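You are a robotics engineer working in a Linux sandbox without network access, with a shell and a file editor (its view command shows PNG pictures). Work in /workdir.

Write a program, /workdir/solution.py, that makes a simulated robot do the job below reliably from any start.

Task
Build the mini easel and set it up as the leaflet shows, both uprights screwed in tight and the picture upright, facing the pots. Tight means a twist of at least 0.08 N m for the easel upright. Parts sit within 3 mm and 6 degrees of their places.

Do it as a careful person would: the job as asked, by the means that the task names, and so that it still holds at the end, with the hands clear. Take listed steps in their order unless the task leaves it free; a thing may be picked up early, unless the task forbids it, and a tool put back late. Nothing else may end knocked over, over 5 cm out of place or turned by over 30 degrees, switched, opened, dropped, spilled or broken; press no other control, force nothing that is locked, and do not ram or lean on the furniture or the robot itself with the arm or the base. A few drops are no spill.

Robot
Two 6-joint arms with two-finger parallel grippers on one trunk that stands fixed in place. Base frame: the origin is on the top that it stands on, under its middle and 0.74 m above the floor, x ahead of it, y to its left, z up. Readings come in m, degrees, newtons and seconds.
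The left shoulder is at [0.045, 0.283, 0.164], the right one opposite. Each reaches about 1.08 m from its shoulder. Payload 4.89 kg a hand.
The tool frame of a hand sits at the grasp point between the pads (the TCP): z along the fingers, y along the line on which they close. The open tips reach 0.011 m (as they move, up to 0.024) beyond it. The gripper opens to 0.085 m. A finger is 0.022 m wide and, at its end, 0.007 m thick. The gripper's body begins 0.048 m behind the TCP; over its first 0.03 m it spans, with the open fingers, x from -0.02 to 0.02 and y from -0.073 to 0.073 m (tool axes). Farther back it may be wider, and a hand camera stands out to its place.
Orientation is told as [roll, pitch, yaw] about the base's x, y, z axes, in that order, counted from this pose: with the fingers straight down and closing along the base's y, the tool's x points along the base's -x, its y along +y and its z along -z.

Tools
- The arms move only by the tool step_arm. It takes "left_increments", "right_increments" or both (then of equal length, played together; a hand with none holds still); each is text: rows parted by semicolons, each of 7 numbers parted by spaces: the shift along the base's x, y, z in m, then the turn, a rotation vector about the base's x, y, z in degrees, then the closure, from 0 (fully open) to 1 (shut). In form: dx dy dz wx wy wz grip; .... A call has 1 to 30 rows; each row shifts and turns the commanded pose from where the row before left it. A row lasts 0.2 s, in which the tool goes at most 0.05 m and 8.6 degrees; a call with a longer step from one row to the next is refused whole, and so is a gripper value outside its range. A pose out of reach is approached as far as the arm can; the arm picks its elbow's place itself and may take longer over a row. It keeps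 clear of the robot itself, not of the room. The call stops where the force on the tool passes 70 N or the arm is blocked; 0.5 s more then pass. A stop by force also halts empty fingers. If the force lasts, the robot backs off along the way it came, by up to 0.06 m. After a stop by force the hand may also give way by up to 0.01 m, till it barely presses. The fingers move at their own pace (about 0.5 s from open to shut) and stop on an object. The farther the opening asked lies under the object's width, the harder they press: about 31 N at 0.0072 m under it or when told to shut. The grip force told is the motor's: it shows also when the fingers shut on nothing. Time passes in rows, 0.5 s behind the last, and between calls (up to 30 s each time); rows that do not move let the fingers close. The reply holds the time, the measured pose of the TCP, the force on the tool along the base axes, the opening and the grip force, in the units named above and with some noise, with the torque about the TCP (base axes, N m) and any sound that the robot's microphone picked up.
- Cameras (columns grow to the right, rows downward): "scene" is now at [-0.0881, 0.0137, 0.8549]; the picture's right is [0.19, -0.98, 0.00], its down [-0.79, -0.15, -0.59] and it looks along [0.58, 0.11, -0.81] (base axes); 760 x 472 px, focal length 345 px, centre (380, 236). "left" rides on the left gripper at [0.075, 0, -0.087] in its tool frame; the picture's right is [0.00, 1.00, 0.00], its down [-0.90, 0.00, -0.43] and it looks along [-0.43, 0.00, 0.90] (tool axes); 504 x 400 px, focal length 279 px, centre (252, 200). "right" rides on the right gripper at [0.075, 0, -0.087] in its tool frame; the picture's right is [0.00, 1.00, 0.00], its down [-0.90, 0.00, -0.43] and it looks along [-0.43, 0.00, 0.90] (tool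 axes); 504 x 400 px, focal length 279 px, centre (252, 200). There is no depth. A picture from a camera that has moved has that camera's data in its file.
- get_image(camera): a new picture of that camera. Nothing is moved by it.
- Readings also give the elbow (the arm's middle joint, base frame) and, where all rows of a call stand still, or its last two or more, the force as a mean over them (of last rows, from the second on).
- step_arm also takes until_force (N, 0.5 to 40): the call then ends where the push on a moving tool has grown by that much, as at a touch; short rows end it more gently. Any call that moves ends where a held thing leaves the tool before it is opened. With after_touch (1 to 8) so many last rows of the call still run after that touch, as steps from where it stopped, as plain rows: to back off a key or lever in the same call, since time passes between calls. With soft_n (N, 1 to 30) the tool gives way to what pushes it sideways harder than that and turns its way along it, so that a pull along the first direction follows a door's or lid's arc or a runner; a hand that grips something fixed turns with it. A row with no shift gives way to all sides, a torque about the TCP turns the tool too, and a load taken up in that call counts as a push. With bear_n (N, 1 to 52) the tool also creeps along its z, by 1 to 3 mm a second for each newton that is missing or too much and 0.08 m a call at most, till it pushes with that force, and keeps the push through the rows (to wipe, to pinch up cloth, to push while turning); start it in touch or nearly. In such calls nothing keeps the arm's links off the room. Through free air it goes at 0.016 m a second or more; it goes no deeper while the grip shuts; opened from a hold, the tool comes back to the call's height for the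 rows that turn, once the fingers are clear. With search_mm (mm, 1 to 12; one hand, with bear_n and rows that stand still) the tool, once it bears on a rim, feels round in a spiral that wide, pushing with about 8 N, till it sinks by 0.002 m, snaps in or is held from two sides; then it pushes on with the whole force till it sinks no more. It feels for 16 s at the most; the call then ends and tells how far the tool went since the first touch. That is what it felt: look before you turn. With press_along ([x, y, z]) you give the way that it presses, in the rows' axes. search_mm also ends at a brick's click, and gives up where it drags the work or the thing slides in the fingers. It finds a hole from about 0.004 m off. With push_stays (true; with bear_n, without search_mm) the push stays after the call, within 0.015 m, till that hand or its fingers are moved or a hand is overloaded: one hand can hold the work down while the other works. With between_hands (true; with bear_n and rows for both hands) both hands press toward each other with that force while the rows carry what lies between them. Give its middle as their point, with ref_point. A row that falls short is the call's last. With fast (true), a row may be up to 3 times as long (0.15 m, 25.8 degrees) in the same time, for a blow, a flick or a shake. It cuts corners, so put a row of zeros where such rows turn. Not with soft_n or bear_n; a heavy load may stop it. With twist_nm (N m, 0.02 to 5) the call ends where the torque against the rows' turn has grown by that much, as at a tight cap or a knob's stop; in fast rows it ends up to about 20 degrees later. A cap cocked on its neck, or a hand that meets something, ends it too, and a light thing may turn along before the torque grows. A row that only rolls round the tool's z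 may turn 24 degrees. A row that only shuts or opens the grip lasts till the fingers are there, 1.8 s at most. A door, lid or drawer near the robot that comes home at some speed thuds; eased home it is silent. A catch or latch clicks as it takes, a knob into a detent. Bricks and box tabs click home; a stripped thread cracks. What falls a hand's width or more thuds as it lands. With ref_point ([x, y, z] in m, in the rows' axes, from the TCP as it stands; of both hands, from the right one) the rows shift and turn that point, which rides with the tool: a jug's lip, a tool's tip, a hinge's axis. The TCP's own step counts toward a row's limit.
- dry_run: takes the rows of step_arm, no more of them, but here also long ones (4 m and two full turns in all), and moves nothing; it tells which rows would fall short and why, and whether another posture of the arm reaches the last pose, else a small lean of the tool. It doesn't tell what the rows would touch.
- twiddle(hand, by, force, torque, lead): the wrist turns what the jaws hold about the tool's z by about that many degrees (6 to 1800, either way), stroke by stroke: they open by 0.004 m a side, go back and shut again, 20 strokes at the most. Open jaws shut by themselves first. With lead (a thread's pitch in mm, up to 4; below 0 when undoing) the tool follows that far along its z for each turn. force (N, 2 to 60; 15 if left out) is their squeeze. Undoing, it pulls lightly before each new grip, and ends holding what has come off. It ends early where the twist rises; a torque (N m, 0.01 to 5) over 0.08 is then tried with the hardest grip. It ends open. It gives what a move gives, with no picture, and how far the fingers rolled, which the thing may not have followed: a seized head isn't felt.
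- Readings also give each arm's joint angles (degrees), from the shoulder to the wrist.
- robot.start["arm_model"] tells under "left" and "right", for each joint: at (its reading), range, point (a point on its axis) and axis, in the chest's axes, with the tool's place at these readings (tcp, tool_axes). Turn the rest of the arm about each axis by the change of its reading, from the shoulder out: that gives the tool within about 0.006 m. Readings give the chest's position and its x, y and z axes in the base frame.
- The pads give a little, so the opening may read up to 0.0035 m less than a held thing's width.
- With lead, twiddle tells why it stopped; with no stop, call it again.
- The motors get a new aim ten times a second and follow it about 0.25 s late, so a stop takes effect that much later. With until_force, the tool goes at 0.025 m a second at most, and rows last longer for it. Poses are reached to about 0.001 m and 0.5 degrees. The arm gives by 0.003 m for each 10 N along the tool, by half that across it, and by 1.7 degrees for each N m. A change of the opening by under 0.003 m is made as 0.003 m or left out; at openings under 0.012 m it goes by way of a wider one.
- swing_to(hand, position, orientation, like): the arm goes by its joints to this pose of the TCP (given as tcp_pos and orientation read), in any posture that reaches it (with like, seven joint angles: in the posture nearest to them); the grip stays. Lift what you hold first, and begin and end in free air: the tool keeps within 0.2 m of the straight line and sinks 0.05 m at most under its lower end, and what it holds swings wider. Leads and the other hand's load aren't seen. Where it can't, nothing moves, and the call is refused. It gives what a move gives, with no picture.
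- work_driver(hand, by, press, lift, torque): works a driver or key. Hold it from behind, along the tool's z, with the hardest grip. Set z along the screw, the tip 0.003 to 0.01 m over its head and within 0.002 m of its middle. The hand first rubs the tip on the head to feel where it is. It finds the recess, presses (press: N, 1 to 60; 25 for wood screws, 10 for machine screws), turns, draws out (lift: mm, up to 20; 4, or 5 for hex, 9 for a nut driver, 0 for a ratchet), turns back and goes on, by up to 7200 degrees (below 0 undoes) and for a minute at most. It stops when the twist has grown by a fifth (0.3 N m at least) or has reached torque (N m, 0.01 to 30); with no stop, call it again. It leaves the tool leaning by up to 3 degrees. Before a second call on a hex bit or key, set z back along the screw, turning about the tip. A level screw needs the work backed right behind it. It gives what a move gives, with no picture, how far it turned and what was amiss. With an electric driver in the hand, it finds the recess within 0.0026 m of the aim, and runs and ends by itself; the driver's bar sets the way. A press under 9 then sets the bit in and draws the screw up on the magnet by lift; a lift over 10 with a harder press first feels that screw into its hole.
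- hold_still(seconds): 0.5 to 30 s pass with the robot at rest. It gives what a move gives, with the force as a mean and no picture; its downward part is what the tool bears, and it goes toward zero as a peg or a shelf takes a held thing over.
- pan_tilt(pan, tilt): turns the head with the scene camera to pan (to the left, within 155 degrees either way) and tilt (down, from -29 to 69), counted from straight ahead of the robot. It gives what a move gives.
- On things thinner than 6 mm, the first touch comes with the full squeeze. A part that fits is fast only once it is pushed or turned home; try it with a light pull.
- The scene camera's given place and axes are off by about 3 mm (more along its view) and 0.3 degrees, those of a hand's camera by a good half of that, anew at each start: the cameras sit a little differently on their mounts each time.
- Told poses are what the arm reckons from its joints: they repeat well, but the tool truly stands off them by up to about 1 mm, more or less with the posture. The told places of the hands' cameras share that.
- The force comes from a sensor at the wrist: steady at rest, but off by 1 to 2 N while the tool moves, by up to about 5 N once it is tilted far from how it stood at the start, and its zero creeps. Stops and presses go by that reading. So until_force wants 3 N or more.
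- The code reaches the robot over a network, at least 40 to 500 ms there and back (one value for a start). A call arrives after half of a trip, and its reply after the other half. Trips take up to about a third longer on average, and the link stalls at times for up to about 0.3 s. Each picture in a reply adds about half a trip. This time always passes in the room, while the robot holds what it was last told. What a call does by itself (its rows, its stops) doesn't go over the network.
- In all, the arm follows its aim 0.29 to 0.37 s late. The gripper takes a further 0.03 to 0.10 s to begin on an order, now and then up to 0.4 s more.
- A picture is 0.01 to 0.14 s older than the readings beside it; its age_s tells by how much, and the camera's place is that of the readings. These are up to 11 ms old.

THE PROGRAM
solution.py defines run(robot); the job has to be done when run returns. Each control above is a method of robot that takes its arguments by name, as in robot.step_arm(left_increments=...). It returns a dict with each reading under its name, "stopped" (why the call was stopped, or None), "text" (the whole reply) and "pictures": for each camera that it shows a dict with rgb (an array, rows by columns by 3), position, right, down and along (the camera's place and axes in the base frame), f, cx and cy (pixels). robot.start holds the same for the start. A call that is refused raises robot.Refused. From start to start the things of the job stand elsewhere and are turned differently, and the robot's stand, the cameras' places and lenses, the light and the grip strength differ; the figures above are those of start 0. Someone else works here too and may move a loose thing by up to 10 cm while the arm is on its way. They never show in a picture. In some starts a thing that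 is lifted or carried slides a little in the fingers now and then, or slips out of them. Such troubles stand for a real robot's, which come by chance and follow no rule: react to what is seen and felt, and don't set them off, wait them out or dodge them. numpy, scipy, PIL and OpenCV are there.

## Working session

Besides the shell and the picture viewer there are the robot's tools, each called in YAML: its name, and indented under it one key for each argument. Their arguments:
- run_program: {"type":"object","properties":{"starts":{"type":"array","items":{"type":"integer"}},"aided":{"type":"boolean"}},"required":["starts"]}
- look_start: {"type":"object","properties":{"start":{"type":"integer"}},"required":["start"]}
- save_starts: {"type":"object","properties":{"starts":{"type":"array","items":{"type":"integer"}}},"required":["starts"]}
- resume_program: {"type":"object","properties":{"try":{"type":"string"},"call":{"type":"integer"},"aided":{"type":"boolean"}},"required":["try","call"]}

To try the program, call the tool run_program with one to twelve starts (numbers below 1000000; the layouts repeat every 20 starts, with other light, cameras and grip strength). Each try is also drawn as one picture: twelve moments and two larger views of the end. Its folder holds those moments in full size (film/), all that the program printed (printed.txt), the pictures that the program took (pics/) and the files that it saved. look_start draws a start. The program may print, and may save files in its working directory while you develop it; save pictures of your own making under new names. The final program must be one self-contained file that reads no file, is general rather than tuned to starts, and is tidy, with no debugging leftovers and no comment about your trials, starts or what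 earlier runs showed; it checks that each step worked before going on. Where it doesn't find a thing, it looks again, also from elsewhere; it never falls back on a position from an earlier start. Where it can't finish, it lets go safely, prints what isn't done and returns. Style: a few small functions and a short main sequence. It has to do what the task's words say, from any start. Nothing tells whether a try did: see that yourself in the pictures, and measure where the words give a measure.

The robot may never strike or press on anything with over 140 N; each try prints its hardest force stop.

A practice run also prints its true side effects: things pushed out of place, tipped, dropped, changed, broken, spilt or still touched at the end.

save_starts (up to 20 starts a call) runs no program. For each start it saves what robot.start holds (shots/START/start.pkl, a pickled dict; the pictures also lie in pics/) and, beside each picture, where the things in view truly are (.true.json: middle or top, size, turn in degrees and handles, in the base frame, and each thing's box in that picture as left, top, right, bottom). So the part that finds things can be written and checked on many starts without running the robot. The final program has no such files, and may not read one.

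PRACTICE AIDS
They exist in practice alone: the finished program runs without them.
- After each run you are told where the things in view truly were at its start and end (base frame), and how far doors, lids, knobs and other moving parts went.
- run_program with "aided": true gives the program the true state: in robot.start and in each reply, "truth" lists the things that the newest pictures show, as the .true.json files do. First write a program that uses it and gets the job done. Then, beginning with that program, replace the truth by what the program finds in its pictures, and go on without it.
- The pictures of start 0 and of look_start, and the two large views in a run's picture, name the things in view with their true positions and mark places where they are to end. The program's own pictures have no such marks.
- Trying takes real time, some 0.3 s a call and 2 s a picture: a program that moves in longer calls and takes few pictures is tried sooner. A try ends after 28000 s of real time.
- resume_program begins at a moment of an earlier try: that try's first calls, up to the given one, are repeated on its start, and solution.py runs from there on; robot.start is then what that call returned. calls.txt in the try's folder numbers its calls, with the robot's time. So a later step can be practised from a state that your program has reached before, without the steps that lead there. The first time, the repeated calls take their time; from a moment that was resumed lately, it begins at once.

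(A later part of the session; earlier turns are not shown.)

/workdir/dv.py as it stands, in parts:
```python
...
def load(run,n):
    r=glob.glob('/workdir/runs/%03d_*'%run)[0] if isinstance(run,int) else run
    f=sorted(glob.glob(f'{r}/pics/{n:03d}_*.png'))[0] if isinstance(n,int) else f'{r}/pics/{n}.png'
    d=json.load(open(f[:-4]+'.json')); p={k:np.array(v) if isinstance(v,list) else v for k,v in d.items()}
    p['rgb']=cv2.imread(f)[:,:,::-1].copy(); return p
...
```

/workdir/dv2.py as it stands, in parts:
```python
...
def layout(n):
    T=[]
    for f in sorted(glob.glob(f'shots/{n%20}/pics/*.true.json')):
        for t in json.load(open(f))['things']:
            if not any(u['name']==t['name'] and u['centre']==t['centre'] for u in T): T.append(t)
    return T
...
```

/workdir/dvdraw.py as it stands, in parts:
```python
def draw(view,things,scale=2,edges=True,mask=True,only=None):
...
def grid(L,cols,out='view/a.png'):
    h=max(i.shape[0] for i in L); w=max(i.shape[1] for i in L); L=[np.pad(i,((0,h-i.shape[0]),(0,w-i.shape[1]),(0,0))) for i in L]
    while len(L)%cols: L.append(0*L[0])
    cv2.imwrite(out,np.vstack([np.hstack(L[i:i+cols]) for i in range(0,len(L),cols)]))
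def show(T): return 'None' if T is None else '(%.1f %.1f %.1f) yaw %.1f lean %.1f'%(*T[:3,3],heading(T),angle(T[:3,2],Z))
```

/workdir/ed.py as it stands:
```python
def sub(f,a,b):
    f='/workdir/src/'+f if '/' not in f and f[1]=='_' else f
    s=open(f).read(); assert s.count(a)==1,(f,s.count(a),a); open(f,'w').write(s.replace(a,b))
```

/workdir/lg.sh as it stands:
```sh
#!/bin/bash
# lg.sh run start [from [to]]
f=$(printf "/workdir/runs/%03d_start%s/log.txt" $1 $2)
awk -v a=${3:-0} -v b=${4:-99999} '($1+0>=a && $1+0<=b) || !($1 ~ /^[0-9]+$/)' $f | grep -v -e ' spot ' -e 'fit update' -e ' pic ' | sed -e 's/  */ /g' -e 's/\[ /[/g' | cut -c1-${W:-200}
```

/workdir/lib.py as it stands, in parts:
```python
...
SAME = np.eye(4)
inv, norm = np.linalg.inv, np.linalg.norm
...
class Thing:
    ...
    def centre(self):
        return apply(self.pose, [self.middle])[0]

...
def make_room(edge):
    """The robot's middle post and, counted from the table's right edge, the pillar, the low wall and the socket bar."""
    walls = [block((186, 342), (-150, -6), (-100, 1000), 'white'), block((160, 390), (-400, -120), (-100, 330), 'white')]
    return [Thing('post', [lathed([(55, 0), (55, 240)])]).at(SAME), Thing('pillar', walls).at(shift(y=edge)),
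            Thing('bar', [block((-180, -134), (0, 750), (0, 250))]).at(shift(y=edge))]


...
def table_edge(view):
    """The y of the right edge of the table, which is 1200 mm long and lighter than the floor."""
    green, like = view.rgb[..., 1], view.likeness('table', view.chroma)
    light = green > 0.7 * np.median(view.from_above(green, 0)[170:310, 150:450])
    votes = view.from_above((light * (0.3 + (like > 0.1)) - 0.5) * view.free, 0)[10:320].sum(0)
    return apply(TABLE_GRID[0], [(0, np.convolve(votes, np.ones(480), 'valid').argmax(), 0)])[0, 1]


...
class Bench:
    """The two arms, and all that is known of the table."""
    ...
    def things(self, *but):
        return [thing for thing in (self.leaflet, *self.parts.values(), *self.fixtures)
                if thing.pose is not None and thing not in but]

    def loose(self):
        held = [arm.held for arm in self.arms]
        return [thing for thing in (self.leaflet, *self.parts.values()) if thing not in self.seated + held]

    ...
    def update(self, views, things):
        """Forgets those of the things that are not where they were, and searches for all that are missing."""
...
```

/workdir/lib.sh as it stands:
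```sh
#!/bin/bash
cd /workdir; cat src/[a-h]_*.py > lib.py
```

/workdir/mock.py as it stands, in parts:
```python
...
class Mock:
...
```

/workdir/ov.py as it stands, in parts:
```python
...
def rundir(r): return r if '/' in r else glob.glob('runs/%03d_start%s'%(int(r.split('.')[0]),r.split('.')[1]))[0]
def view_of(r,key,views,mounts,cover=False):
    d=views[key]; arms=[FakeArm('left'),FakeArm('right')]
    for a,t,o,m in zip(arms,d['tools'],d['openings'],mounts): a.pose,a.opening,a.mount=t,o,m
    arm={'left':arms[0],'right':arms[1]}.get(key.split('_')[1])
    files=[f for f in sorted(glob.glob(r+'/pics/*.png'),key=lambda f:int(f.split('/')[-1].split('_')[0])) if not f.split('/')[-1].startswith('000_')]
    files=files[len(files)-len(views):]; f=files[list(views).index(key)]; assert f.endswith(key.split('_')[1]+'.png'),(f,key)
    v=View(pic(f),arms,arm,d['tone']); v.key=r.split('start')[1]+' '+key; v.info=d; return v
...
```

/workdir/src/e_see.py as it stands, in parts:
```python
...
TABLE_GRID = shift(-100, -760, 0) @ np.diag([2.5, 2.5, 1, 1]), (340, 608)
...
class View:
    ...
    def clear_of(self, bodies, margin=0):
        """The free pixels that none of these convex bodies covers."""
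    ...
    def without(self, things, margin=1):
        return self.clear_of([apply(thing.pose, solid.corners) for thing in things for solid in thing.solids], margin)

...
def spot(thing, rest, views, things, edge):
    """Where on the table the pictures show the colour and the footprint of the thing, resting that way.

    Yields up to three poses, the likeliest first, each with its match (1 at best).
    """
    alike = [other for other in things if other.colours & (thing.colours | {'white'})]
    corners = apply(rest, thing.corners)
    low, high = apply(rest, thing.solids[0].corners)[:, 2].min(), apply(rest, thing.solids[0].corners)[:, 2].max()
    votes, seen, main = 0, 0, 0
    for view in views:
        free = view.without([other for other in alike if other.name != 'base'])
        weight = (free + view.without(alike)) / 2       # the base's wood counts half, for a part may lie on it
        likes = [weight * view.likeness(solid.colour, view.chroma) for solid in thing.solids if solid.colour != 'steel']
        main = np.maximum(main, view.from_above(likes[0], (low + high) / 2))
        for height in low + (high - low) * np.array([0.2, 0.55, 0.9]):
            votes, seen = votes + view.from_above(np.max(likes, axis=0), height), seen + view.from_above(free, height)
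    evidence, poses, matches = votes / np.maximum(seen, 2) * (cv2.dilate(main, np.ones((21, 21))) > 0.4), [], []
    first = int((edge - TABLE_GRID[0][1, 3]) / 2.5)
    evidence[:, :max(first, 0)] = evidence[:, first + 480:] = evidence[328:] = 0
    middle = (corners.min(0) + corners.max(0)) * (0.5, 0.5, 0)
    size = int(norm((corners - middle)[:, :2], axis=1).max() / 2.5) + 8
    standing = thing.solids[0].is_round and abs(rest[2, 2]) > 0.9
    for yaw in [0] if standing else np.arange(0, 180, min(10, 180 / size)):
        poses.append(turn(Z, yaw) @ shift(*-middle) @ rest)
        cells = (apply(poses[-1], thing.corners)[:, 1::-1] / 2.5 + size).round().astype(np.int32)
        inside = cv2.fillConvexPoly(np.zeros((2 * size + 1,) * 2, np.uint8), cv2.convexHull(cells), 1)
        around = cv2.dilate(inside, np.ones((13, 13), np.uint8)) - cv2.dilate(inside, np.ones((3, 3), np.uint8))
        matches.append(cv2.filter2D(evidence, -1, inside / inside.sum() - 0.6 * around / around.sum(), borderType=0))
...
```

```bash
cd /workdir && cp -r src old/v028 && cat > t40.py <<'E'
"""replays the first survey of logged runs and lists what is missed or misplaced"""
from st import *
import time
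def one(r):
    run='%d.%s'%(int(r[5:8]),r.split('start')[1]); ev,views=pickle.load(open(r+'/events.pkl','rb')); keys=list(views)
    if [k.split('_')[1] for k in keys[:4]]!=['scene','left','right','scene']: return run+' skipped'
    V=[view_of(r,k,views,[SAME,SAME]) for k in keys[:4]]; n=int(run.split('.')[1])
    b=Bench(mock.Mock(n%20)); b.edge=table_edge(V[0]); b.fixtures=make_room(b.edge); t0=time.process_time()
    b.update(V[:1],[b.leaflet,b.base,b.parts['canvas']]); b.update(V[1:],b.loose()); out=[]
    T=layout(n)
    for p in b.parts.values():
        key={'canvas':'posy'}.get(p.name,p.name.split()[0]); true=[1000*np.array(t['centre']) for t in T if key in t['name'] and 'board' not in t['name']]
        if p.pose is None: out.append(p.name+' missed')
        elif true and min(norm(p.centre()-c) for c in true)>12 and (len(true)>1 or key not in('upright','collar')): out.append('%s off %s'%(p.name,min((p.centre()-c for c in true),key=norm).round()))
    if b.leaflet.pose is None: out.append('leaflet missed')
    return '%s %.0fs %s'%(run,time.process_time()-t0,'; '.join(out))
if __name__=='__main__':
    from multiprocessing import Pool
    R=sorted(set(sum([glob.glob('runs/'+a) for a in sys.argv[1:]],[])))
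    with Pool(2) as P:
        L=P.map(one,R,1)
    ok=[l for l in L if len(l.split())==2]
    print(len(ok),'ok; mean cpu',np.mean([float(l.split()[1][:-1]) for l in ok])); print('\n'.join(l for l in L if l not in ok))
E
export OMP_NUM_THREADS=1 OPENBLAS_NUM_THREADS=1; ./lib.sh; time python3 t40.py '020*' '023*' '027_start5*' '028*'
```

```text
33 ok; mean cpu 9.666666666666666
20.26 22s base missed; clamp off [-3. -5. 11.]
23.40 12s beaker missed; tub missed
23.44 11s collar 2 missed
23.46 6s tub missed
23.51 18s crest off [  1.  -3. -15.]
27.55 7s beaker missed; tub missed
27.56 20s tub missed
27.59 19s collar 2 missed
28.203 26s canvas missed
28.206 18s tub missed
28.211 9s upright 2 off [-6.  6. 10.]
real	4m14.062s
user	8m5.889s
sys	0m7.603s
```

```bash
cd /workdir && python3 - <<'E'
from ed import sub
sub('e_see.py','''        free = view.without([other for other in alike if other.name != 'base'])
        weight = (free + view.without(alike)) / 2       # the base's wood counts half, for a part may lie on it
''','''        table = view.free - view.clear_of([list(product((-80, 702), (edge + 8, edge + 1192), [0]))])
        free = table * view.without([other for other in alike if other.name != 'base'])
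        weight = free * (1 + view.without(alike)) / 2       # the base's wood counts half, for a part may lie on it
''')
sub('e_see.py','''    first = int((edge - TABLE_GRID[0][1, 3]) / 2.5)
    evidence[:, :max(first, 0)] = evidence[:, first + 480:] = evidence[328:] = 0
''','')
E
export OMP_NUM_THREADS=1 OPENBLAS_NUM_THREADS=1; ./lib.sh; time python3 t40.py '020*' '023*' '027_start5*' '028*'
```

```text
32 ok; mean cpu 10.375
20.26 20s base missed; clamp off [-3. -5. 11.]
23.40 11s beaker missed; tub missed
23.44 21s clamp missed; collar 2 missed
23.46 8s tub missed
23.51 20s crest off [  1.  -3. -15.]
27.55 9s beaker missed; tub missed
27.56 22s tub missed
27.59 17s collar 2 missed
28.204 18s clamp off [-13.  -3.  21.]
28.206 18s tub missed
28.209 20s clamp missed
28.211 9s upright 2 off [-6.  6. 10.]
real	4m28.948s
user	8m41.748s
sys	0m8.251s
```

```bash
cd /workdir && sed -i 's/printf "\/workdir\/runs\/%03d_start%s\/log.txt" \$1/printf "\/workdir\/runs\/%03d_start%s\/log.txt" $((10#$1))/' lg.sh && grep -n TROUBLE runs/028_start207/log.txt | head -5; grep -n "screw_in\|touch" runs/028_start207/log.txt | head -30 | cut -c1-60 | awk '{print $2}' | tr '\n' ' '
```

```text
214: 74  176.4 TROUBLE the upright 1 does not get tight
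365:143  394.7 TROUBLE no grasp of the upright 2 has room
407:154  429.0 TROUBLE no grasp of the upright 2 has room
448:165  460.3 TROUBLE no grasp of the upright 2 has room
677:251  632.9 TROUBLE no grasp of the upright 2 has room
47 48 49 50 51 52 53 54 55 56 57 59 60 61 62 63 64 65 66 67 68 69 70 71 72 73 74 258.8 260.2 262.0 
```

```bash
cd /workdir && cat > t41.py <<'E'
"""first survey of a logged run, verbose for one part"""
from st import *
run,name=sys.argv[1],sys.argv[2]
r=rundir(run); ev,views=pickle.load(open(r+'/events.pkl','rb')); keys=list(views)
V=[view_of(r,k,views,[SAME,SAME]) for k in keys[:4]]; n=int(run.split('.')[1])
b=Bench(mock.Mock(n%20)); b.edge=table_edge(V[0]); b.fixtures=make_room(b.edge); R=S.refine; SP=S.spot
def rf(thing,*a):
    s=show(thing.pose); o=R(thing,*a)
    if thing.name==name: print('   ',s,'->',show(thing.pose),'%.2f %.2f'%o)
    return o
def sp(thing,*a):
    for x in SP(thing,*a):
        if thing.name==name: print('spot %.2f'%x[1],end='')
        yield x
S.refine=rf; S.spot=sp
b.update(V[:1],[b.leaflet,b.base,b.parts['canvas']]); b.update(V[1:],b.loose())
key={'canvas':'posy'}.get(name,name.split()[0]); print('true',[t['centre'] for t in layout(n) if key in t['name']],'edge',b.edge)
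grid([draw(v,b.things(),1.3 if 'scene' not in v.key else 1,True,True,None) for v in V[1:]],2)
E
python3 t41.py 28.209 clamp; python3 t41.py 23.44 clamp
```

```text
spot 0.70    (622.5 221.5 13.0) yaw 0.0 lean 0.0 -> (621.8 218.8 14.0) yaw 1.8 lean 0.0 0.48 0.89
spot 0.58    (665.0 221.5 13.0) yaw 0.0 lean 0.0 -> (662.5 219.8 13.4) yaw 1.6 lean 0.0 0.57 1.08
spot 0.37    (580.0 221.5 13.0) yaw 0.0 lean 0.0 -> (578.4 217.6 13.6) yaw 1.3 lean 0.0 0.33 0.58
spot 0.67    (625.0 196.0 17.0) yaw 0.0 lean 180.0 -> (624.5 218.0 15.9) yaw -177.6 lean 171.7 0.44 0.73
spot 0.56    (667.5 196.0 17.0) yaw 0.0 lean 180.0 -> (665.2 218.5 18.8) yaw -177.7 lean 180.0 0.48 0.94
spot 0.34    (583.4 193.5 17.0) yaw 4.7 lean 180.0 -> (579.2 192.0 18.4) yaw 3.4 lean 175.5 0.40 0.65
spot 0.61    (629.3 214.4 42.0) yaw 19.5 lean 90.0 -> (625.3 216.5 41.3) yaw 19.1 lean 90.0 0.29 0.77
spot 0.43    (671.5 224.2 42.0) yaw 29.2 lean 90.0 -> (674.4 222.8 42.2) yaw 27.0 lean 90.0 0.16 0.34
spot 0.38    (587.3 198.0 42.0) yaw 175.1 lean 90.0 -> (588.6 201.7 41.8) yaw 1.3 lean 85.3 0.38 0.84
spot 0.60    (635.7 208.1 19.0) yaw 19.5 lean 90.0 -> (633.1 216.2 18.5) yaw -164.3 lean 90.0 0.27 0.74
spot 0.41    (593.5 195.8 19.0) yaw 29.2 lean 90.0 -> (589.4 202.6 18.6) yaw -151.4 lean 90.0 0.24 0.70
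spot 0.39    (678.3 204.3 19.0) yaw 155.7 lean 90.0 -> (676.5 203.8 17.9) yaw -18.3 lean 85.9 0.23 0.61
spot 0.68    (612.5 221.5 34.0) yaw 0.0 lean 0.0 -> (615.2 223.1 32.6) yaw 0.7 lean 0.0 0.40 0.77
spot 0.56    (655.0 221.5 34.0) yaw 0.0 lean 0.0 -> (644.0 223.6 31.9) yaw 0.3 lean 0.0 0.55 1.09
spot 0.38    (570.0 221.5 34.0) yaw 0.0 lean 0.0 -> (566.5 198.3 31.6) yaw 180.0 lean 8.6 0.40 0.62
spot 0.71    (617.5 198.5 38.0) yaw 0.0 lean 180.0 -> (616.0 197.1 33.3) yaw -0.7 lean 168.2 0.47 0.77
spot 0.57    (660.0 198.5 38.0) yaw 0.0 lean 180.0 -> (647.5 222.0 37.6) yaw -179.2 lean 180.0 0.53 1.02
spot 0.40    (575.0 198.5 38.0) yaw 0.0 lean 180.0 -> (577.1 220.4 38.0) yaw -177.5 lean 180.0 0.37 0.64
spot 0.59    (616.8 214.4 63.0) yaw 19.5 lean 90.0 -> (616.2 208.8 62.9) yaw -160.8 lean 90.0 0.21 0.65
spot 0.43    (659.0 224.2 63.0) yaw 29.2 lean 90.0 -> (658.5 223.2 62.6) yaw -152.3 lean 90.0 0.11 0.27
spot 0.36    (574.8 205.5 63.0) yaw 175.1 lean 90.0 -> (575.4 207.7 62.0) yaw -0.0 lean 83.0 0.35 0.80
spot 0.59    (620.7 208.1 40.0) yaw 19.5 lean 90.0 -> (620.5 208.4 40.1) yaw 16.9 lean 90.0 0.28 0.75
spot 0.41    (663.3 218.2 40.0) yaw 24.3 lean 90.0 -> (661.6 216.0 39.7) yaw 22.7 lean 90.0 0.14 0.55
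spot 0.37    (578.5 195.8 40.0) yaw 29.2 lean 90.0 -> (580.2 193.6 40.4) yaw 28.8 lean 90.0 0.24 0.69
true [[0.642, 0.208, 0.018]] edge -597.5
spot 0.59    (658.5 407.5 13.0) yaw 90.0 lean 0.0 -> (667.6 405.6 15.7) yaw 88.2 lean 11.8 0.51 1.07
spot 0.47    (658.5 450.0 13.0) yaw 90.0 lean 0.0 -> (689.6 454.2 12.7) yaw -77.8 lean 9.5 0.43 0.70
spot 0.41    (621.6 -56.3 13.0) yaw 71.1 lean 0.0 -> (624.6 -57.8 14.2) yaw 66.1 lean 0.0 0.31 0.67
spot 0.59    (684.0 410.0 17.0) yaw 90.0 lean 180.0 -> (668.7 407.7 18.6) yaw -91.5 lean 175.4 0.43 0.90
spot 0.47    (684.0 452.5 17.0) yaw 90.0 lean 180.0 -> (694.0 457.9 16.9) yaw 103.7 lean 180.0 0.47 0.80
spot 0.41    (648.4 -63.7 17.0) yaw 71.1 lean 180.0 -> (627.8 -57.5 21.8) yaw -112.6 lean 171.7 0.30 0.63
spot 0.74    (678.0 407.4 42.0) yaw 92.4 lean 90.0 -> (682.2 408.2 40.4) yaw -75.4 lean 90.0 0.57 1.10
spot 0.53    (675.5 449.9 42.0) yaw 92.4 lean 90.0 -> (672.2 447.6 41.0) yaw 90.0 lean 90.0 0.30 0.61
spot 0.51    (678.0 365.1 42.0) yaw 87.6 lean 90.0 -> (682.7 368.0 44.1) yaw -84.5 lean 94.7 0.36 0.66
spot 0.72    (684.5 407.6 19.0) yaw 92.4 lean 90.0 -> (676.8 406.9 20.7) yaw -81.0 lean 110.8 0.53 0.95
spot 0.52    (684.5 365.1 19.0) yaw 92.4 lean 90.0 -> (689.7 370.3 19.8) yaw 104.1 lean 96.7 0.49 1.00
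spot 0.51    (684.5 449.9 19.0) yaw 87.6 lean 90.0 -> (679.5 447.5 16.9) yaw 91.4 lean 90.0 0.36 0.68
spot 0.60    (648.5 402.5 34.0) yaw 90.0 lean 0.0 -> (656.6 399.8 34.8) yaw 88.1 lean 9.0 0.39 0.76
spot 0.47    (648.5 445.0 34.0) yaw 90.0 lean 0.0 -> (650.7 445.8 34.4) yaw 87.8 lean 0.0 0.21 0.46
spot 0.38    (648.5 360.0 34.0) yaw 90.0 lean 0.0 -> (649.0 358.5 34.4) yaw 93.8 lean 0.0 0.24 0.53
spot 0.60    (674.0 405.0 38.0) yaw 90.0 lean 180.0 -> (660.4 403.3 40.0) yaw -93.0 lean 169.7 0.39 0.80
spot 0.47    (674.0 447.5 38.0) yaw 90.0 lean 180.0 -> (655.3 445.6 38.8) yaw -89.1 lean 180.0 0.21 0.48
spot 0.38    (674.0 362.5 38.0) yaw 90.0 lean 180.0 -> (651.3 360.5 39.2) yaw -85.9 lean 177.1 0.30 0.62
spot 0.68    (665.5 404.9 63.0) yaw 92.4 lean 90.0 -> (661.6 406.3 60.1) yaw -83.2 lean 101.6 0.38 0.67
spot 0.49    (663.0 447.4 63.0) yaw 92.4 lean 90.0 -> (663.3 451.7 62.3) yaw -89.2 lean 90.0 0.25 0.55
spot 0.46    (665.5 362.6 63.0) yaw 87.6 lean 90.0 -> (666.8 366.8 62.3) yaw -88.2 lean 97.4 0.37 0.70
spot 0.66    (672.0 402.6 40.0) yaw 92.4 lean 90.0 -> (667.4 397.7 41.4) yaw -77.5 lean 112.3 0.52 0.88
spot 0.49    (672.0 444.9 40.0) yaw 87.6 lean 90.0 -> (669.7 440.8 39.1) yaw 88.2 lean 90.0 0.28 0.64
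spot 0.45    (672.0 360.1 40.0) yaw 92.4 lean 90.0 -> (669.6 363.8 37.0) yaw -76.3 lean 77.6 0.52 0.94
true [[0.695, 0.411, 0.011]] edge -607.5
```

View /workdir/view/a.png

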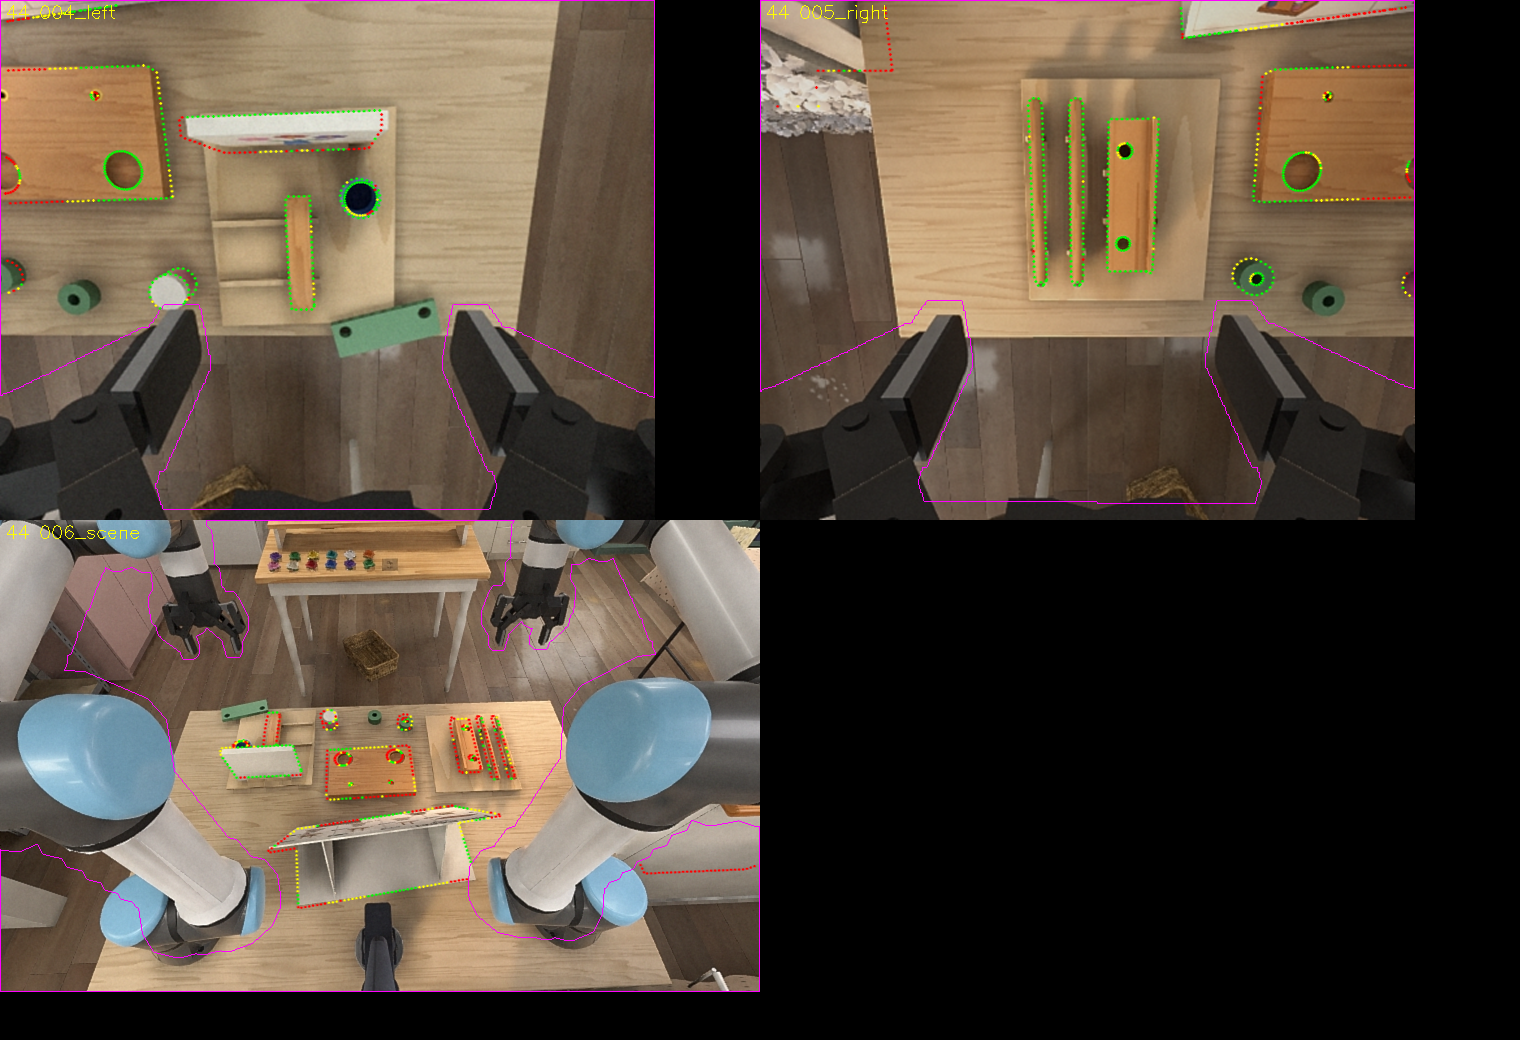

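```bash
cd /workdir && python3 - <<'E'
from ed import sub
sub('e_see.py','''        table = view.free - view.clear_of([list(product((-80, 702), (edge + 8, edge + 1192), [0]))])
        free = table * view.without([other for other in alike if other.name != 'base'])
''','''        free = (1 - view.clear_of([table])) * view.without([other for other in alike if other.name != 'base'])
''')
sub('e_see.py','''    votes, seen, main = 0, 0, 0
''','''    rim = -8 if thing.solids[0].colour == 'white' else 35      # a grey floor would pass for white
    table = list(product((-90, 710 + rim), (edge - rim, edge + 1200 + rim), [0]))
    votes, seen, main = 0, 0, 0
''')
E
export OMP_NUM_THREADS=1 OPENBLAS_NUM_THREADS=1; ./lib.sh; time python3 t40.py '020*' '023*' '027_start5*' '028*'; W=230 ./lg.sh 28 207 44 76
```

```text
34 ok; mean cpu 9.323529411764707
20.26 21s base missed; clamp off [-3. -5. 11.]
23.40 11s beaker missed; tub missed
23.44 11s collar 2 missed
23.46 7s tub missed
23.51 18s crest off [  1.  -3. -15.]
27.55 9s beaker missed; tub missed
27.56 18s tub missed
27.59 17s collar 2 missed
28.206 18s tub missed
28.211 9s upright 2 off [-6.  6. 10.]
 44 104.4 fit measure_hold upright 1 ['044_left'] 1.00 1.33 (393.1 5.0 82.0) y-175.0 l0.8 moved [-0. 1.4 -0.1 0.5 -0.1 -0. ] err 
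 44 104.4 fit measure_hold upright 1 ['044_left'] 1.00 1.32 (393.1 4.9 82.1) y-175.0 l0.8 moved [-0. -0. 0.1 0. -0. -0. ] err 
 44 104.4 fit measure_easel base ['044_left'] 0.92 1.40 (511.9 -17.7 -0.6) y95.1 l0.0 moved [0.1 -1.6 0. 0. 0. 0.1] err 
 44 104.4 fit measure_easel base ['044_left'] 0.92 1.40 (511.9 -17.7 -0.6) y95.1 l0.0 moved [-0. 0. 0. 0. 0. -0.] err 
 45 106.3 step l <genexpr><aims 5 [472.1 -75.5 273.9] [-0.1 0.5 80.2] F [0.4 0.5 0.8] op 15.9 
 46 106.3 fit measure_hold upright 1 ['046_left'] 0.72 0.87 (471.6 -77.0 60.3) y-175.1 l0.2 moved [-0. -0.1 -0. -0. 0. -0. ] err 
 46 106.3 fit measure_hold upright 1 ['046_left'] 0.76 0.90 (471.5 -77.5 60.2) y-175.1 l0.2 moved [-0.1 -0.7 -0.2 -0.1 0. 0. ] err 
 46 106.3 fit measure_hold upright 1 ['046_left'] 0.76 0.90 (471.5 -77.6 60.2) y-175.1 l0.2 moved [0. -0. 0. -0. -0. 0.] err 
 46 106.3 fit measure_hold upright 1 ['046_left'] 0.60 0.78 (471.8 -76.0 52.2) y-175.1 l0.2 moved [0.2 0.9 -0.2 0.3 -0.1 0. ] err 
 46 106.3 fit measure_hold upright 1 ['046_left'] 0.56 0.75 (471.8 -75.9 52.1) y-175.1 l0.3 moved [0.1 0.1 -0.1 0.1 -0. 0. ] err 
 46 106.3 fit measure_hold upright 1 ['046_left'] 0.72 0.87 (472.1 -74.4 45.2) y-175.1 l0.1 moved [0.4 2.5 0.9 0.2 -0. 0. ] err 
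 46 106.3 fit measure_hold upright 1 ['046_left'] 0.52 0.72 (472.1 -74.5 45.4) y-175.1 l0.1 moved [0. -0.1 0.2 -0.1 0. -0. ] err 
 46 106.3 fit measure_hold upright 1 ['046_left'] 0.40 0.63 (472.4 -72.7 36.5) y-175.1 l0.9 moved [0.7 4.2 0.1 1. -0.2 0. ] err 
 46 106.3 fit measure_hold upright 1 ['046_left'] 0.52 0.72 (472.4 -72.6 36.5) y-175.1 l0.9 moved [0. 0.1 0.1 0. -0. -0. ] err 
 46 106.3 fit measure_hold upright 1 ['046_left'] 0.60 0.74 (466.0 -109.1 62.0) y-175.3 l8.9 moved [-0.1 -0.8 -1.1 0.3 -0. 0. ] err 
 46 106.3 fit measure_hold upright 1 ['046_left'] 0.56 0.72 (466.0 -109.6 62.1) y-175.3 l9.0 moved [-0.1 -0.5 0.1 -0.1 0. 0. ] err 
 46 106.3 fit measure_hold upright 1 ['046_left'] 0.44 0.64 (466.2 -108.3 55.3) y-175.3 l9.2 moved [-0. -0. 0.2 -0.1 0. -0. ] err 
 46 106.3 fit measure_hold upright 1 ['046_left'] 0.48 0.66 (466.1 -108.7 55.3) y-175.3 l9.3 moved [-0.1 -0.4 0.1 -0.1 0. -0. ] err 
 46 106.3 fit measure_hold upright 1 ['046_left'] 0.56 0.72 (466.4 -107.3 47.3) y-175.3 l9.0 moved [0.2 1. 0.2 0.1 -0. 0. ] err 
 46 106.3 fit measure_hold upright 1 ['046_left'] 0.52 0.69 (466.4 -106.8 47.3) y-175.3 l8.9 moved [0.1 0.4 -0. 0.1 -0. 0. ] err 
 46 106.3 fit measure_hold upright 1 ['046_left'] 0.40 0.61 (466.3 -108.0 39.2) y-175.3 l9.1 moved [0.1 0.2 0.1 0. -0. -0. ] err 
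 46 106.3 fit measure_hold upright 1 ['046_left'] 0.52 0.69 (466.3 -107.9 39.2) y-175.3 l9.1 moved [0. 0.1 -0. 0. -0. -0. ] err 
 46 106.3 fit measure_hold upright 1 ['046_left'] 0.68 0.91 (476.9 -46.2 63.1) y-175.2 l8.4 moved [-0.1 -0.7 0.4 -0.5 0.1 -0. ] err 
 46 106.3 fit measure_hold upright 1 ['046_left'] 0.68 0.90 (476.8 -46.7 63.0) y-175.2 l8.2 moved [-0.1 -0.5 -0. -0.1 0. -0. ] err 
 46 106.3 fit measure_hold upright 1 ['046_left'] 0.72 0.94 (476.8 -46.5 54.3) y-175.2 l8.8 moved [-0.2 -1. -0.3 -0.1 0. -0. ] err 
 46 106.3 fit measure_hold upright 1 ['046_left'] 0.60 0.84 (476.7 -47.2 54.2) y-175.2 l8.6 moved [-0.1 -0.6 -0.1 -0.1 0. -0. ] err 
 46 106.3 fit measure_hold upright 1 ['046_left'] 0.68 0.90 (476.9 -46.1 46.7) y-175.2 l8.6 moved [-0.1 -0.6 0. -0.2 0. -0. ] err 
 46 106.3 fit measure_hold upright 1 ['046_left'] 0.64 0.86 (476.8 -46.7 46.8) y-175.2 l8.4 moved [-0.1 -0.6 0. -0.2 0. -0. ] err 
 46 106.3 fit measure_hold upright 1 ['046_left'] 0.52 0.76 (476.9 -46.1 38.6) y-175.2 l8.7 moved [-0.1 -0.6 -0.1 -0.1 0. -0. ] err 
 46 106.3 fit measure_hold upright 1 ['046_left'] 0.56 0.80 (476.8 -46.6 38.5) y-175.2 l8.7 moved [-0.1 -0.5 -0.1 -0.1 0. -0. ] err 
 46 106.3 fit measure_hold upright 1 ['046_left'] 0.88 0.91 (461.3 -136.6 67.7) y-175.7 l16.8 moved [0.4 2.2 -3. 1.3 -0.2 0. ] err 
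 46 106.3 fit measure_hold upright 1 ['046_left'] 0.80 0.86 (461.2 -136.6 67.6) y-175.7 l16.7 moved [-0. 0. -0.1 0. 0. -0. ] err 
 46 106.3 fit measure_hold upright 1 ['046_left'] 0.92 0.93 (461.3 -136.7 64.0) y-175.8 l18.1 moved [0.4 2.1 1.3 -0. -0. 0. ] err 
 46 106.3 fit measure_hold upright 1 ['046_left'] 1.00 0.98 (461.2 -137.0 64.3) y-175.8 l18.3 moved [-0.1 -0.4 0.2 -0.1 0. -0. ] err 
 46 106.3 fit measure_easel base ['044_left', '046_left'] 0.95 1.44 (511.9 -17.8 -0.6) y95.1 l0.0 moved [0.1 -0. 0. 0. 0. 0. ] err 
 46 106.3 fit measure_easel base ['044_left', '046_left'] 0.95 1.44 (511.9 -17.8 -0.6) y95.1 l0.0 moved [0. 0. 0. 0. 0. -0.] err 
 47 109.7 step l line<settle<touch<screw_in 9 {'until_force': 8} [480.3 -82. 257.8] [-0.5 -17.7 80.3] F [0.7 0.2 1.2] op 15.9 
 48 111.1 step l line<settle<touch<screw_in 4 [481.3 -81.9 255. ] [0.1 -17.6 80.2] F [0.6 0.3 0.7] op 15.9 
 49 113.8 step l line<touch<screw_in 10 {'until_force': 4} [480.7 -81.4 244.1] [-0.4 -18.1 80.8] F [0.9 0. 1.6] op 15.9 
 50 115.2 step l touch<screw_in<build 4 {'bear_n': 4} [480.7 -80.2 240.3] [-0.4 -18.1 80.8] F [0.8 0.3 1.3] op 15.9 
 51 116.4 step l line<screw_in<build 3 [480.5 -80.2 248.9] [-0.4 -18.1 80.8] F [0.7 0.4 0.7] op 15.9 
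 52 117.9 step l line<settle<touch<screw_in 4 [471.3 -83.1 262.4] [0. -17.5 80.3] F [1.1 1. 0.8] op 15.9 
 53 119.3 step l line<settle<touch<screw_in 4 {'until_force': 8} [470.6 -82.7 258.1] [-0.4 -18.2 80.4] F [0.7 0.5 1. ] op 15.9 
 54 120.7 step l line<settle<touch<screw_in 4 [470.5 -82.9 255.2] [0. -17.5 80.3] F [1. 0.4 0.8] op 15.9 
 55 123.4 step l line<touch<screw_in 10 {'until_force': 4} [470.3 -82.8 244. ] [-0.5 -17.6 80.4] F [0.5 0.4 1.4] op 15.9 
 56 124.8 step l touch<screw_in<build 4 {'bear_n': 4} [470.4 -82.5 241.4] [-0.5 -17.6 80.4] F [0.8 -0.1 0.9] op 15.9 
 57 126.4 step l line<aims<screw_in 5 [470.9 -82. 279.4] [-0.5 -17.6 80.4] F [1.5 0. 0.7] op 15.9 
 58 126.4 fit measure_hold upright 1 ['058_left'] 0.80 0.88 (473.1 -76.4 60.8) y-175.0 l0.3 moved [0. 0.1 0. 0. -0. 0. ] err 
 58 126.4 fit measure_hold upright 1 ['058_left'] 0.84 0.92 (473.3 -75.9 61.0) y-175.0 l0.3 moved [0.2 0.7 0.3 0.1 -0. 0. ] err 
 58 126.4 fit measure_hold upright 1 ['058_left'] 0.83 0.90 (473.3 -75.8 60.9) y-175.0 l0.3 moved [0.1 0.1 -0. -0. -0. -0. ] err 
 58 126.4 fit measure_hold upright 1 ['058_left'] 0.85 0.89 (473.8 -73.0 52.4) y-175.0 l0.9 moved [0.7 3.6 -0.3 1. -0.2 0. ] err 
 58 126.4 fit measure_hold upright 1 ['058_left'] 0.81 0.88 (473.9 -72.6 52.3) y-175.0 l1.0 moved [0.1 0.3 -0.2 0.1 -0. 0. ] err 
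 58 126.4 fit measure_hold upright 1 ['058_left'] 0.68 0.78 (474.3 -70.5 44.9) y-175.0 l1.4 moved [1.1 6.1 0.2 1.5 -0.3 0. ] err 
 58 126.4 fit measure_hold upright 1 ['058_left'] 0.72 0.81 (474.3 -70.3 44.8) y-175.0 l1.4 moved [0. 0.2 -0.2 0.1 -0. 0. ] err 
 58 126.4 fit measure_hold upright 1 ['058_left'] 0.62 0.75 (473.5 -75.5 36.8) y-175.0 l0.3 moved [0.2 1.1 0.1 0.2 -0. 0. ] err 
 58 126.4 fit measure_hold upright 1 ['058_left'] 0.61 0.74 (473.5 -75.5 36.9) y-175.0 l0.3 moved [0. 0. 0.1 -0. -0. -0. ] err 
 58 126.4 fit measure_hold upright 1 ['058_left'] 0.83 0.87 (467.8 -107.5 63.2) y-175.2 l9.0 moved [0.3 1.3 0.4 0.2 -0. 0. ] err 
 58 126.4 fit measure_hold upright 1 ['058_left'] 0.87 0.90 (468.0 -107.0 63.1) y-175.2 l8.9 moved [0.2 0.5 -0.1 0.1 -0. 0. ] err 
 58 126.4 fit measure_hold upright 1 ['058_left'] 0.79 0.84 (467.5 -109.9 54.6) y-175.2 l9.4 moved [-0.1 -1.1 -0.2 -0.2 0. -0. ] err 
 58 126.4 fit measure_hold upright 1 ['058_left'] 0.83 0.87 (467.7 -109.6 54.5) y-175.2 l9.3 moved [0.1 0.3 -0.1 0.1 -0. 0. ] err 
 58 126.4 fit measure_hold upright 1 ['058_left'] 0.73 0.79 (467.9 -107.8 46.6) y-175.2 l8.9 moved [0.3 1.1 -0.2 0.3 -0.1 0. ] err 
 58 126.4 fit measure_hold upright 1 ['058_left'] 0.72 0.78 (468.2 -106.5 46.4) y-175.2 l8.6 moved [0.3 1.3 -0.2 0.3 -0.1 0. ] err 
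 58 126.4 fit measure_hold upright 1 ['058_left'] 0.61 0.72 (467.7 -109.5 38.6) y-175.2 l9.3 moved [-0. -0.6 -0.3 -0.1 0. -0. ] err 
 58 126.4 fit measure_hold upright 1 ['058_left'] 0.59 0.71 (467.8 -109.2 38.5) y-175.2 l9.2 moved [0.1 0.3 -0.1 0.1 -0. 0. ] err 
 58 126.4 fit measure_hold upright 1 ['058_left'] 0.76 0.86 (478.5 -44.2 64.0) y-175.1 l8.8 moved [-0.1 0.1 0.3 -0. 0. 0. ] err 
 58 126.4 fit measure_hold upright 1 ['058_left'] 0.84 0.91 (478.5 -44.1 64.0) y-175.1 l8.8 moved [-0. 0.1 0. 0. -0. 0. ] err 
 58 126.4 fit measure_hold upright 1 ['058_left'] 0.68 0.80 (478.5 -45.1 55.5) y-175.1 l8.7 moved [-0.2 -0.8 -0.2 -0.2 0. -0. ] err 
 58 126.4 fit measure_hold upright 1 ['058_left'] 0.64 0.77 (478.4 -45.2 55.5) y-175.1 l8.6 moved [-0.1 -0.1 -0. -0. 0. 0. ] err 
 58 126.4 fit measure_hold upright 1 ['058_left'] 0.72 0.83 (478.7 -44.2 47.6) y-175.2 l8.9 moved [-0. 0.1 -0.1 0.1 -0. 0. ] err 
 58 126.4 fit measure_hold upright 1 ['058_left'] 0.68 0.80 (478.7 -43.9 47.7) y-175.2 l9.0 moved [0. 0.3 0. 0.1 -0. 0. ] err 
 58 126.4 fit measure_hold upright 1 ['058_left'] 0.59 0.75 (478.9 -43.8 40.0) y-175.2 l8.9 moved [0.1 0.6 0.2 0.1 -0. 0. ] err 
 58 126.4 fit measure_hold upright 1 ['058_left'] 0.58 0.73 (478.9 -43.4 40.1) y-175.2 l9.0 moved [0.1 0.3 0.1 0.1 -0. 0. ] err 
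 58 126.4 fit measure_hold upright 1 ['058_left'] 0.74 0.81 (462.5 -138.3 70.8) y-175.8 l17.9 moved [0.5 2. 0.7 0.3 -0.1 0. ] err 
 58 126.4 fit measure_hold upright 1 ['058_left'] 0.73 0.80 (462.8 -137.9 70.7) y-175.7 l17.8 moved [0.2 0.4 -0.1 0.1 -0. 0. ] err 
 58 126.4 fit measure_hold upright 1 ['058_left'] 0.80 0.84 (462.3 -140.0 61.9) y-175.8 l18.1 moved [0.2 0.4 -0.2 0.1 -0. 0. ] err 
 58 126.4 fit measure_hold upright 1 ['058_left'] 0.84 0.87 (462.5 -139.5 61.8) y-175.8 l18.0 moved [0.2 0.4 -0.2 0.1 -0. 0. ] err 
 58 126.4 fit measure_hold upright 1 ['058_left'] 0.74 0.79 (462.3 -140.2 54.0) y-175.8 l18.1 moved [0.2 0.2 -0.1 0. -0. 0. ] err 
 58 126.4 fit measure_hold upright 1 ['058_left'] 0.78 0.82 (462.4 -140.4 53.9) y-175.8 l18.2 moved [0.1 -0.2 -0.1 -0. -0. 0. ] err 
 58 126.4 fit measure_hold upright 1 ['058_left'] 0.71 0.79 (462.2 -141.1 45.9) y-175.8 l18.3 moved [0. -0.7 -0.2 -0.1 -0. 0. ] err 
 58 126.4 fit measure_hold upright 1 ['058_left'] 0.70 0.78 (462.4 -141.0 45.8) y-175.8 l18.3 moved [0.1 0. -0.1 0. -0. 0. ] err 
 58 126.4 fit measure_hold upright 1 ['058_left'] 0.92 1.02 (483.3 -15.3 71.5) y-175.6 l17.0 moved [-0.6 -2.4 -0.3 -0.8 0.2 0. ] err 
 58 126.4 fit measure_hold upright 1 ['058_left'] 0.88 0.98 (483.1 -16.0 71.3) y-175.5 l16.8 moved [-0.3 -0.7 -0.1 -0.2 0. 0. ] err 
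 58 126.4 fit measure_hold upright 1 ['058_left'] 0.76 0.90 (483.8 -11.8 63.9) y-175.6 l18.2 moved [-0.1 1.2 0.1 0.4 -0. 0. ] err 
 58 126.4 fit measure_hold upright 1 ['058_left'] 0.76 0.90 (483.6 -11.8 63.9) y-175.6 l18.2 moved [-0.2 0. -0. 0. 0. 0. ] err 
 58 126.4 fit measure_hold upright 1 ['058_left'] 0.68 0.84 (483.9 -11.6 56.6) y-175.6 l18.0 moved [-0.1 1.4 0.7 0.2 0. 0. ] err 
 58 126.4 fit measure_hold upright 1 ['058_left'] 0.68 0.84 (483.8 -10.6 57.0) y-175.6 l18.2 moved [-0.1 1. 0.4 0.2 0. 0. ] err 
 58 126.4 fit measure_hold upright 1 ['058_left'] 0.44 0.66 (483.9 -13.4 47.7) y-175.6 l17.8 moved [-0.2 -0.4 -0.1 -0.1 0. 0. ] err 
 58 126.4 fit measure_hold upright 1 ['058_left'] 0.48 0.68 (483.8 -13.0 47.8) y-175.6 l17.8 moved [-0.1 0.3 0.1 0.1 0. 0. ] err 
 58 126.4 fit measure_easel base ['044_left', '058_left'] 0.95 1.44 (511.8 -17.6 -0.5) y95.1 l0.0 moved [-0.1 0.2 0.1 0. -0. 0. ] err 
 58 126.4 fit measure_easel base ['044_left', '058_left'] 0.95 1.44 (511.8 -17.6 -0.4) y95.1 l0.0 moved [-0. -0. 0.1 0. -0. -0. ] err 
 59 130.6 step l line<settle<touch<screw_in 11 {'until_force': 8} [479.8 -84. 256.9] [0.3 -26.8 80.2] F [1.1 -0.2 2.1] op 15.9 
 60 132.0 step l line<settle<touch<screw_in 4 [479.7 -83.9 254.3] [-0.5 -26.3 80.5] F [1.1 0. 1. ] op 15.9 
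 61 134.7 step l line<touch<screw_in 10 {'until_force': 4} [480.5 -84.1 243.1] [0.1 -26.7 80.3] F [1.1 0.7 1.2] op 15.9 
 62 136.1 step l touch<screw_in<build 4 {'bear_n': 4} [480.7 -83.5 240.7] [0.1 -26.7 80.3] F [1.2 0.1 0.9] op 15.9 
 63 137.3 step l line<screw_in<build 3 [480.7 -83.2 249.3] [0.1 -26.7 80.3] F [0.2 0.3 0.9] op 15.9 
 64 138.8 step l line<settle<touch<screw_in 4 [470.3 -84.5 261.9] [-0.6 -26.2 80.6] F [1.1 -0.1 0.7] op 15.9 
 65 140.2 step l line<settle<touch<screw_in 4 {'until_force': 8} [470.2 -85.3 257. ] [0. -26.6 80.3] F [1. 0.1 1.9] op 15.9 
 66 141.7 step l line<settle<touch<screw_in 4 [470.5 -84.6 254.2] [0. -26.6 80.3] F [1.5 -0.6 1.4] op 15.9 
 67 144.3 step l line<touch<screw_in 10 {'until_force': 4} [470.5 -84.3 243.1] [0. -26.6 80.3] F [1.5 0.2 0.9] op 15.9 
 68 145.7 step l touch<screw_in<build 4 {'bear_n': 4} [470.8 -82.4 239.2] [0. -26.6 80.3] F [1. -0.5 1. ] op 15.9 
 69 152.3 step l screw_in<build 30 {'bear_n': 4} [472.3 -75.2 225.1] [-23.7 13.1 -162.2] F [0.6 -1.3 4.5] op 15.9 
 70 169.4 twid l screw_in<build 1 {'by': 1080, 'lead': 1.25, 'torque': 0.12} [472. -74.5 222.8] [26.2 4.3 -18. ] F [1. -0.2 1.1] op 0.0 fingers rolled: 40.0 | strokes: 1 | stopped: the grip shut on nothing | STOP the grip shut on 
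 71 171.6 twid l screw_in<build 1 {'by': 1080, 'lead': 1.25, 'torque': 0.12} [472. -74.5 222.8] [26.2 4.3 -18. ] F [1. 0. 0.7] op 0.0 fingers rolled: 0.0 | strokes: 0 | stopped: the jaws are shut, and hold nothing | STOP the jaws 
 72 173.7 twid l screw_in<build 1 {'by': 1080, 'lead': 1.25, 'torque': 0.12} [472. -74.5 222.8] [26.2 4.3 -18. ] F [1.3 0.4 1. ] op 0.0 fingers rolled: 0.0 | strokes: 0 | stopped: the jaws are shut, and hold nothing | STOP the jaw
 73 174.5 step l fingers<take<screw_in 1 [471.9 -74.5 222.8] [26.2 4.3 -18. ] F [0.9 -0.3 1.4] op 0.0 
 74 176.4 step l line<screw_in<build 6 [471.5 -74.2 281.9] [26.1 4.3 -18.1] F [0.9 -0.2 0.5] op 0.0 
 74 176.4 TROUBLE the upright 1 does not get tight
 75 179.6 step l <genexpr><park<survey 13 [541.5 329.2 379.1] [-0.1 12.1 0.2] F [0.7 0.3 1.4] op 0.0 
real	3m57.485s
user	7m33.670s
sys	0m7.255s
```

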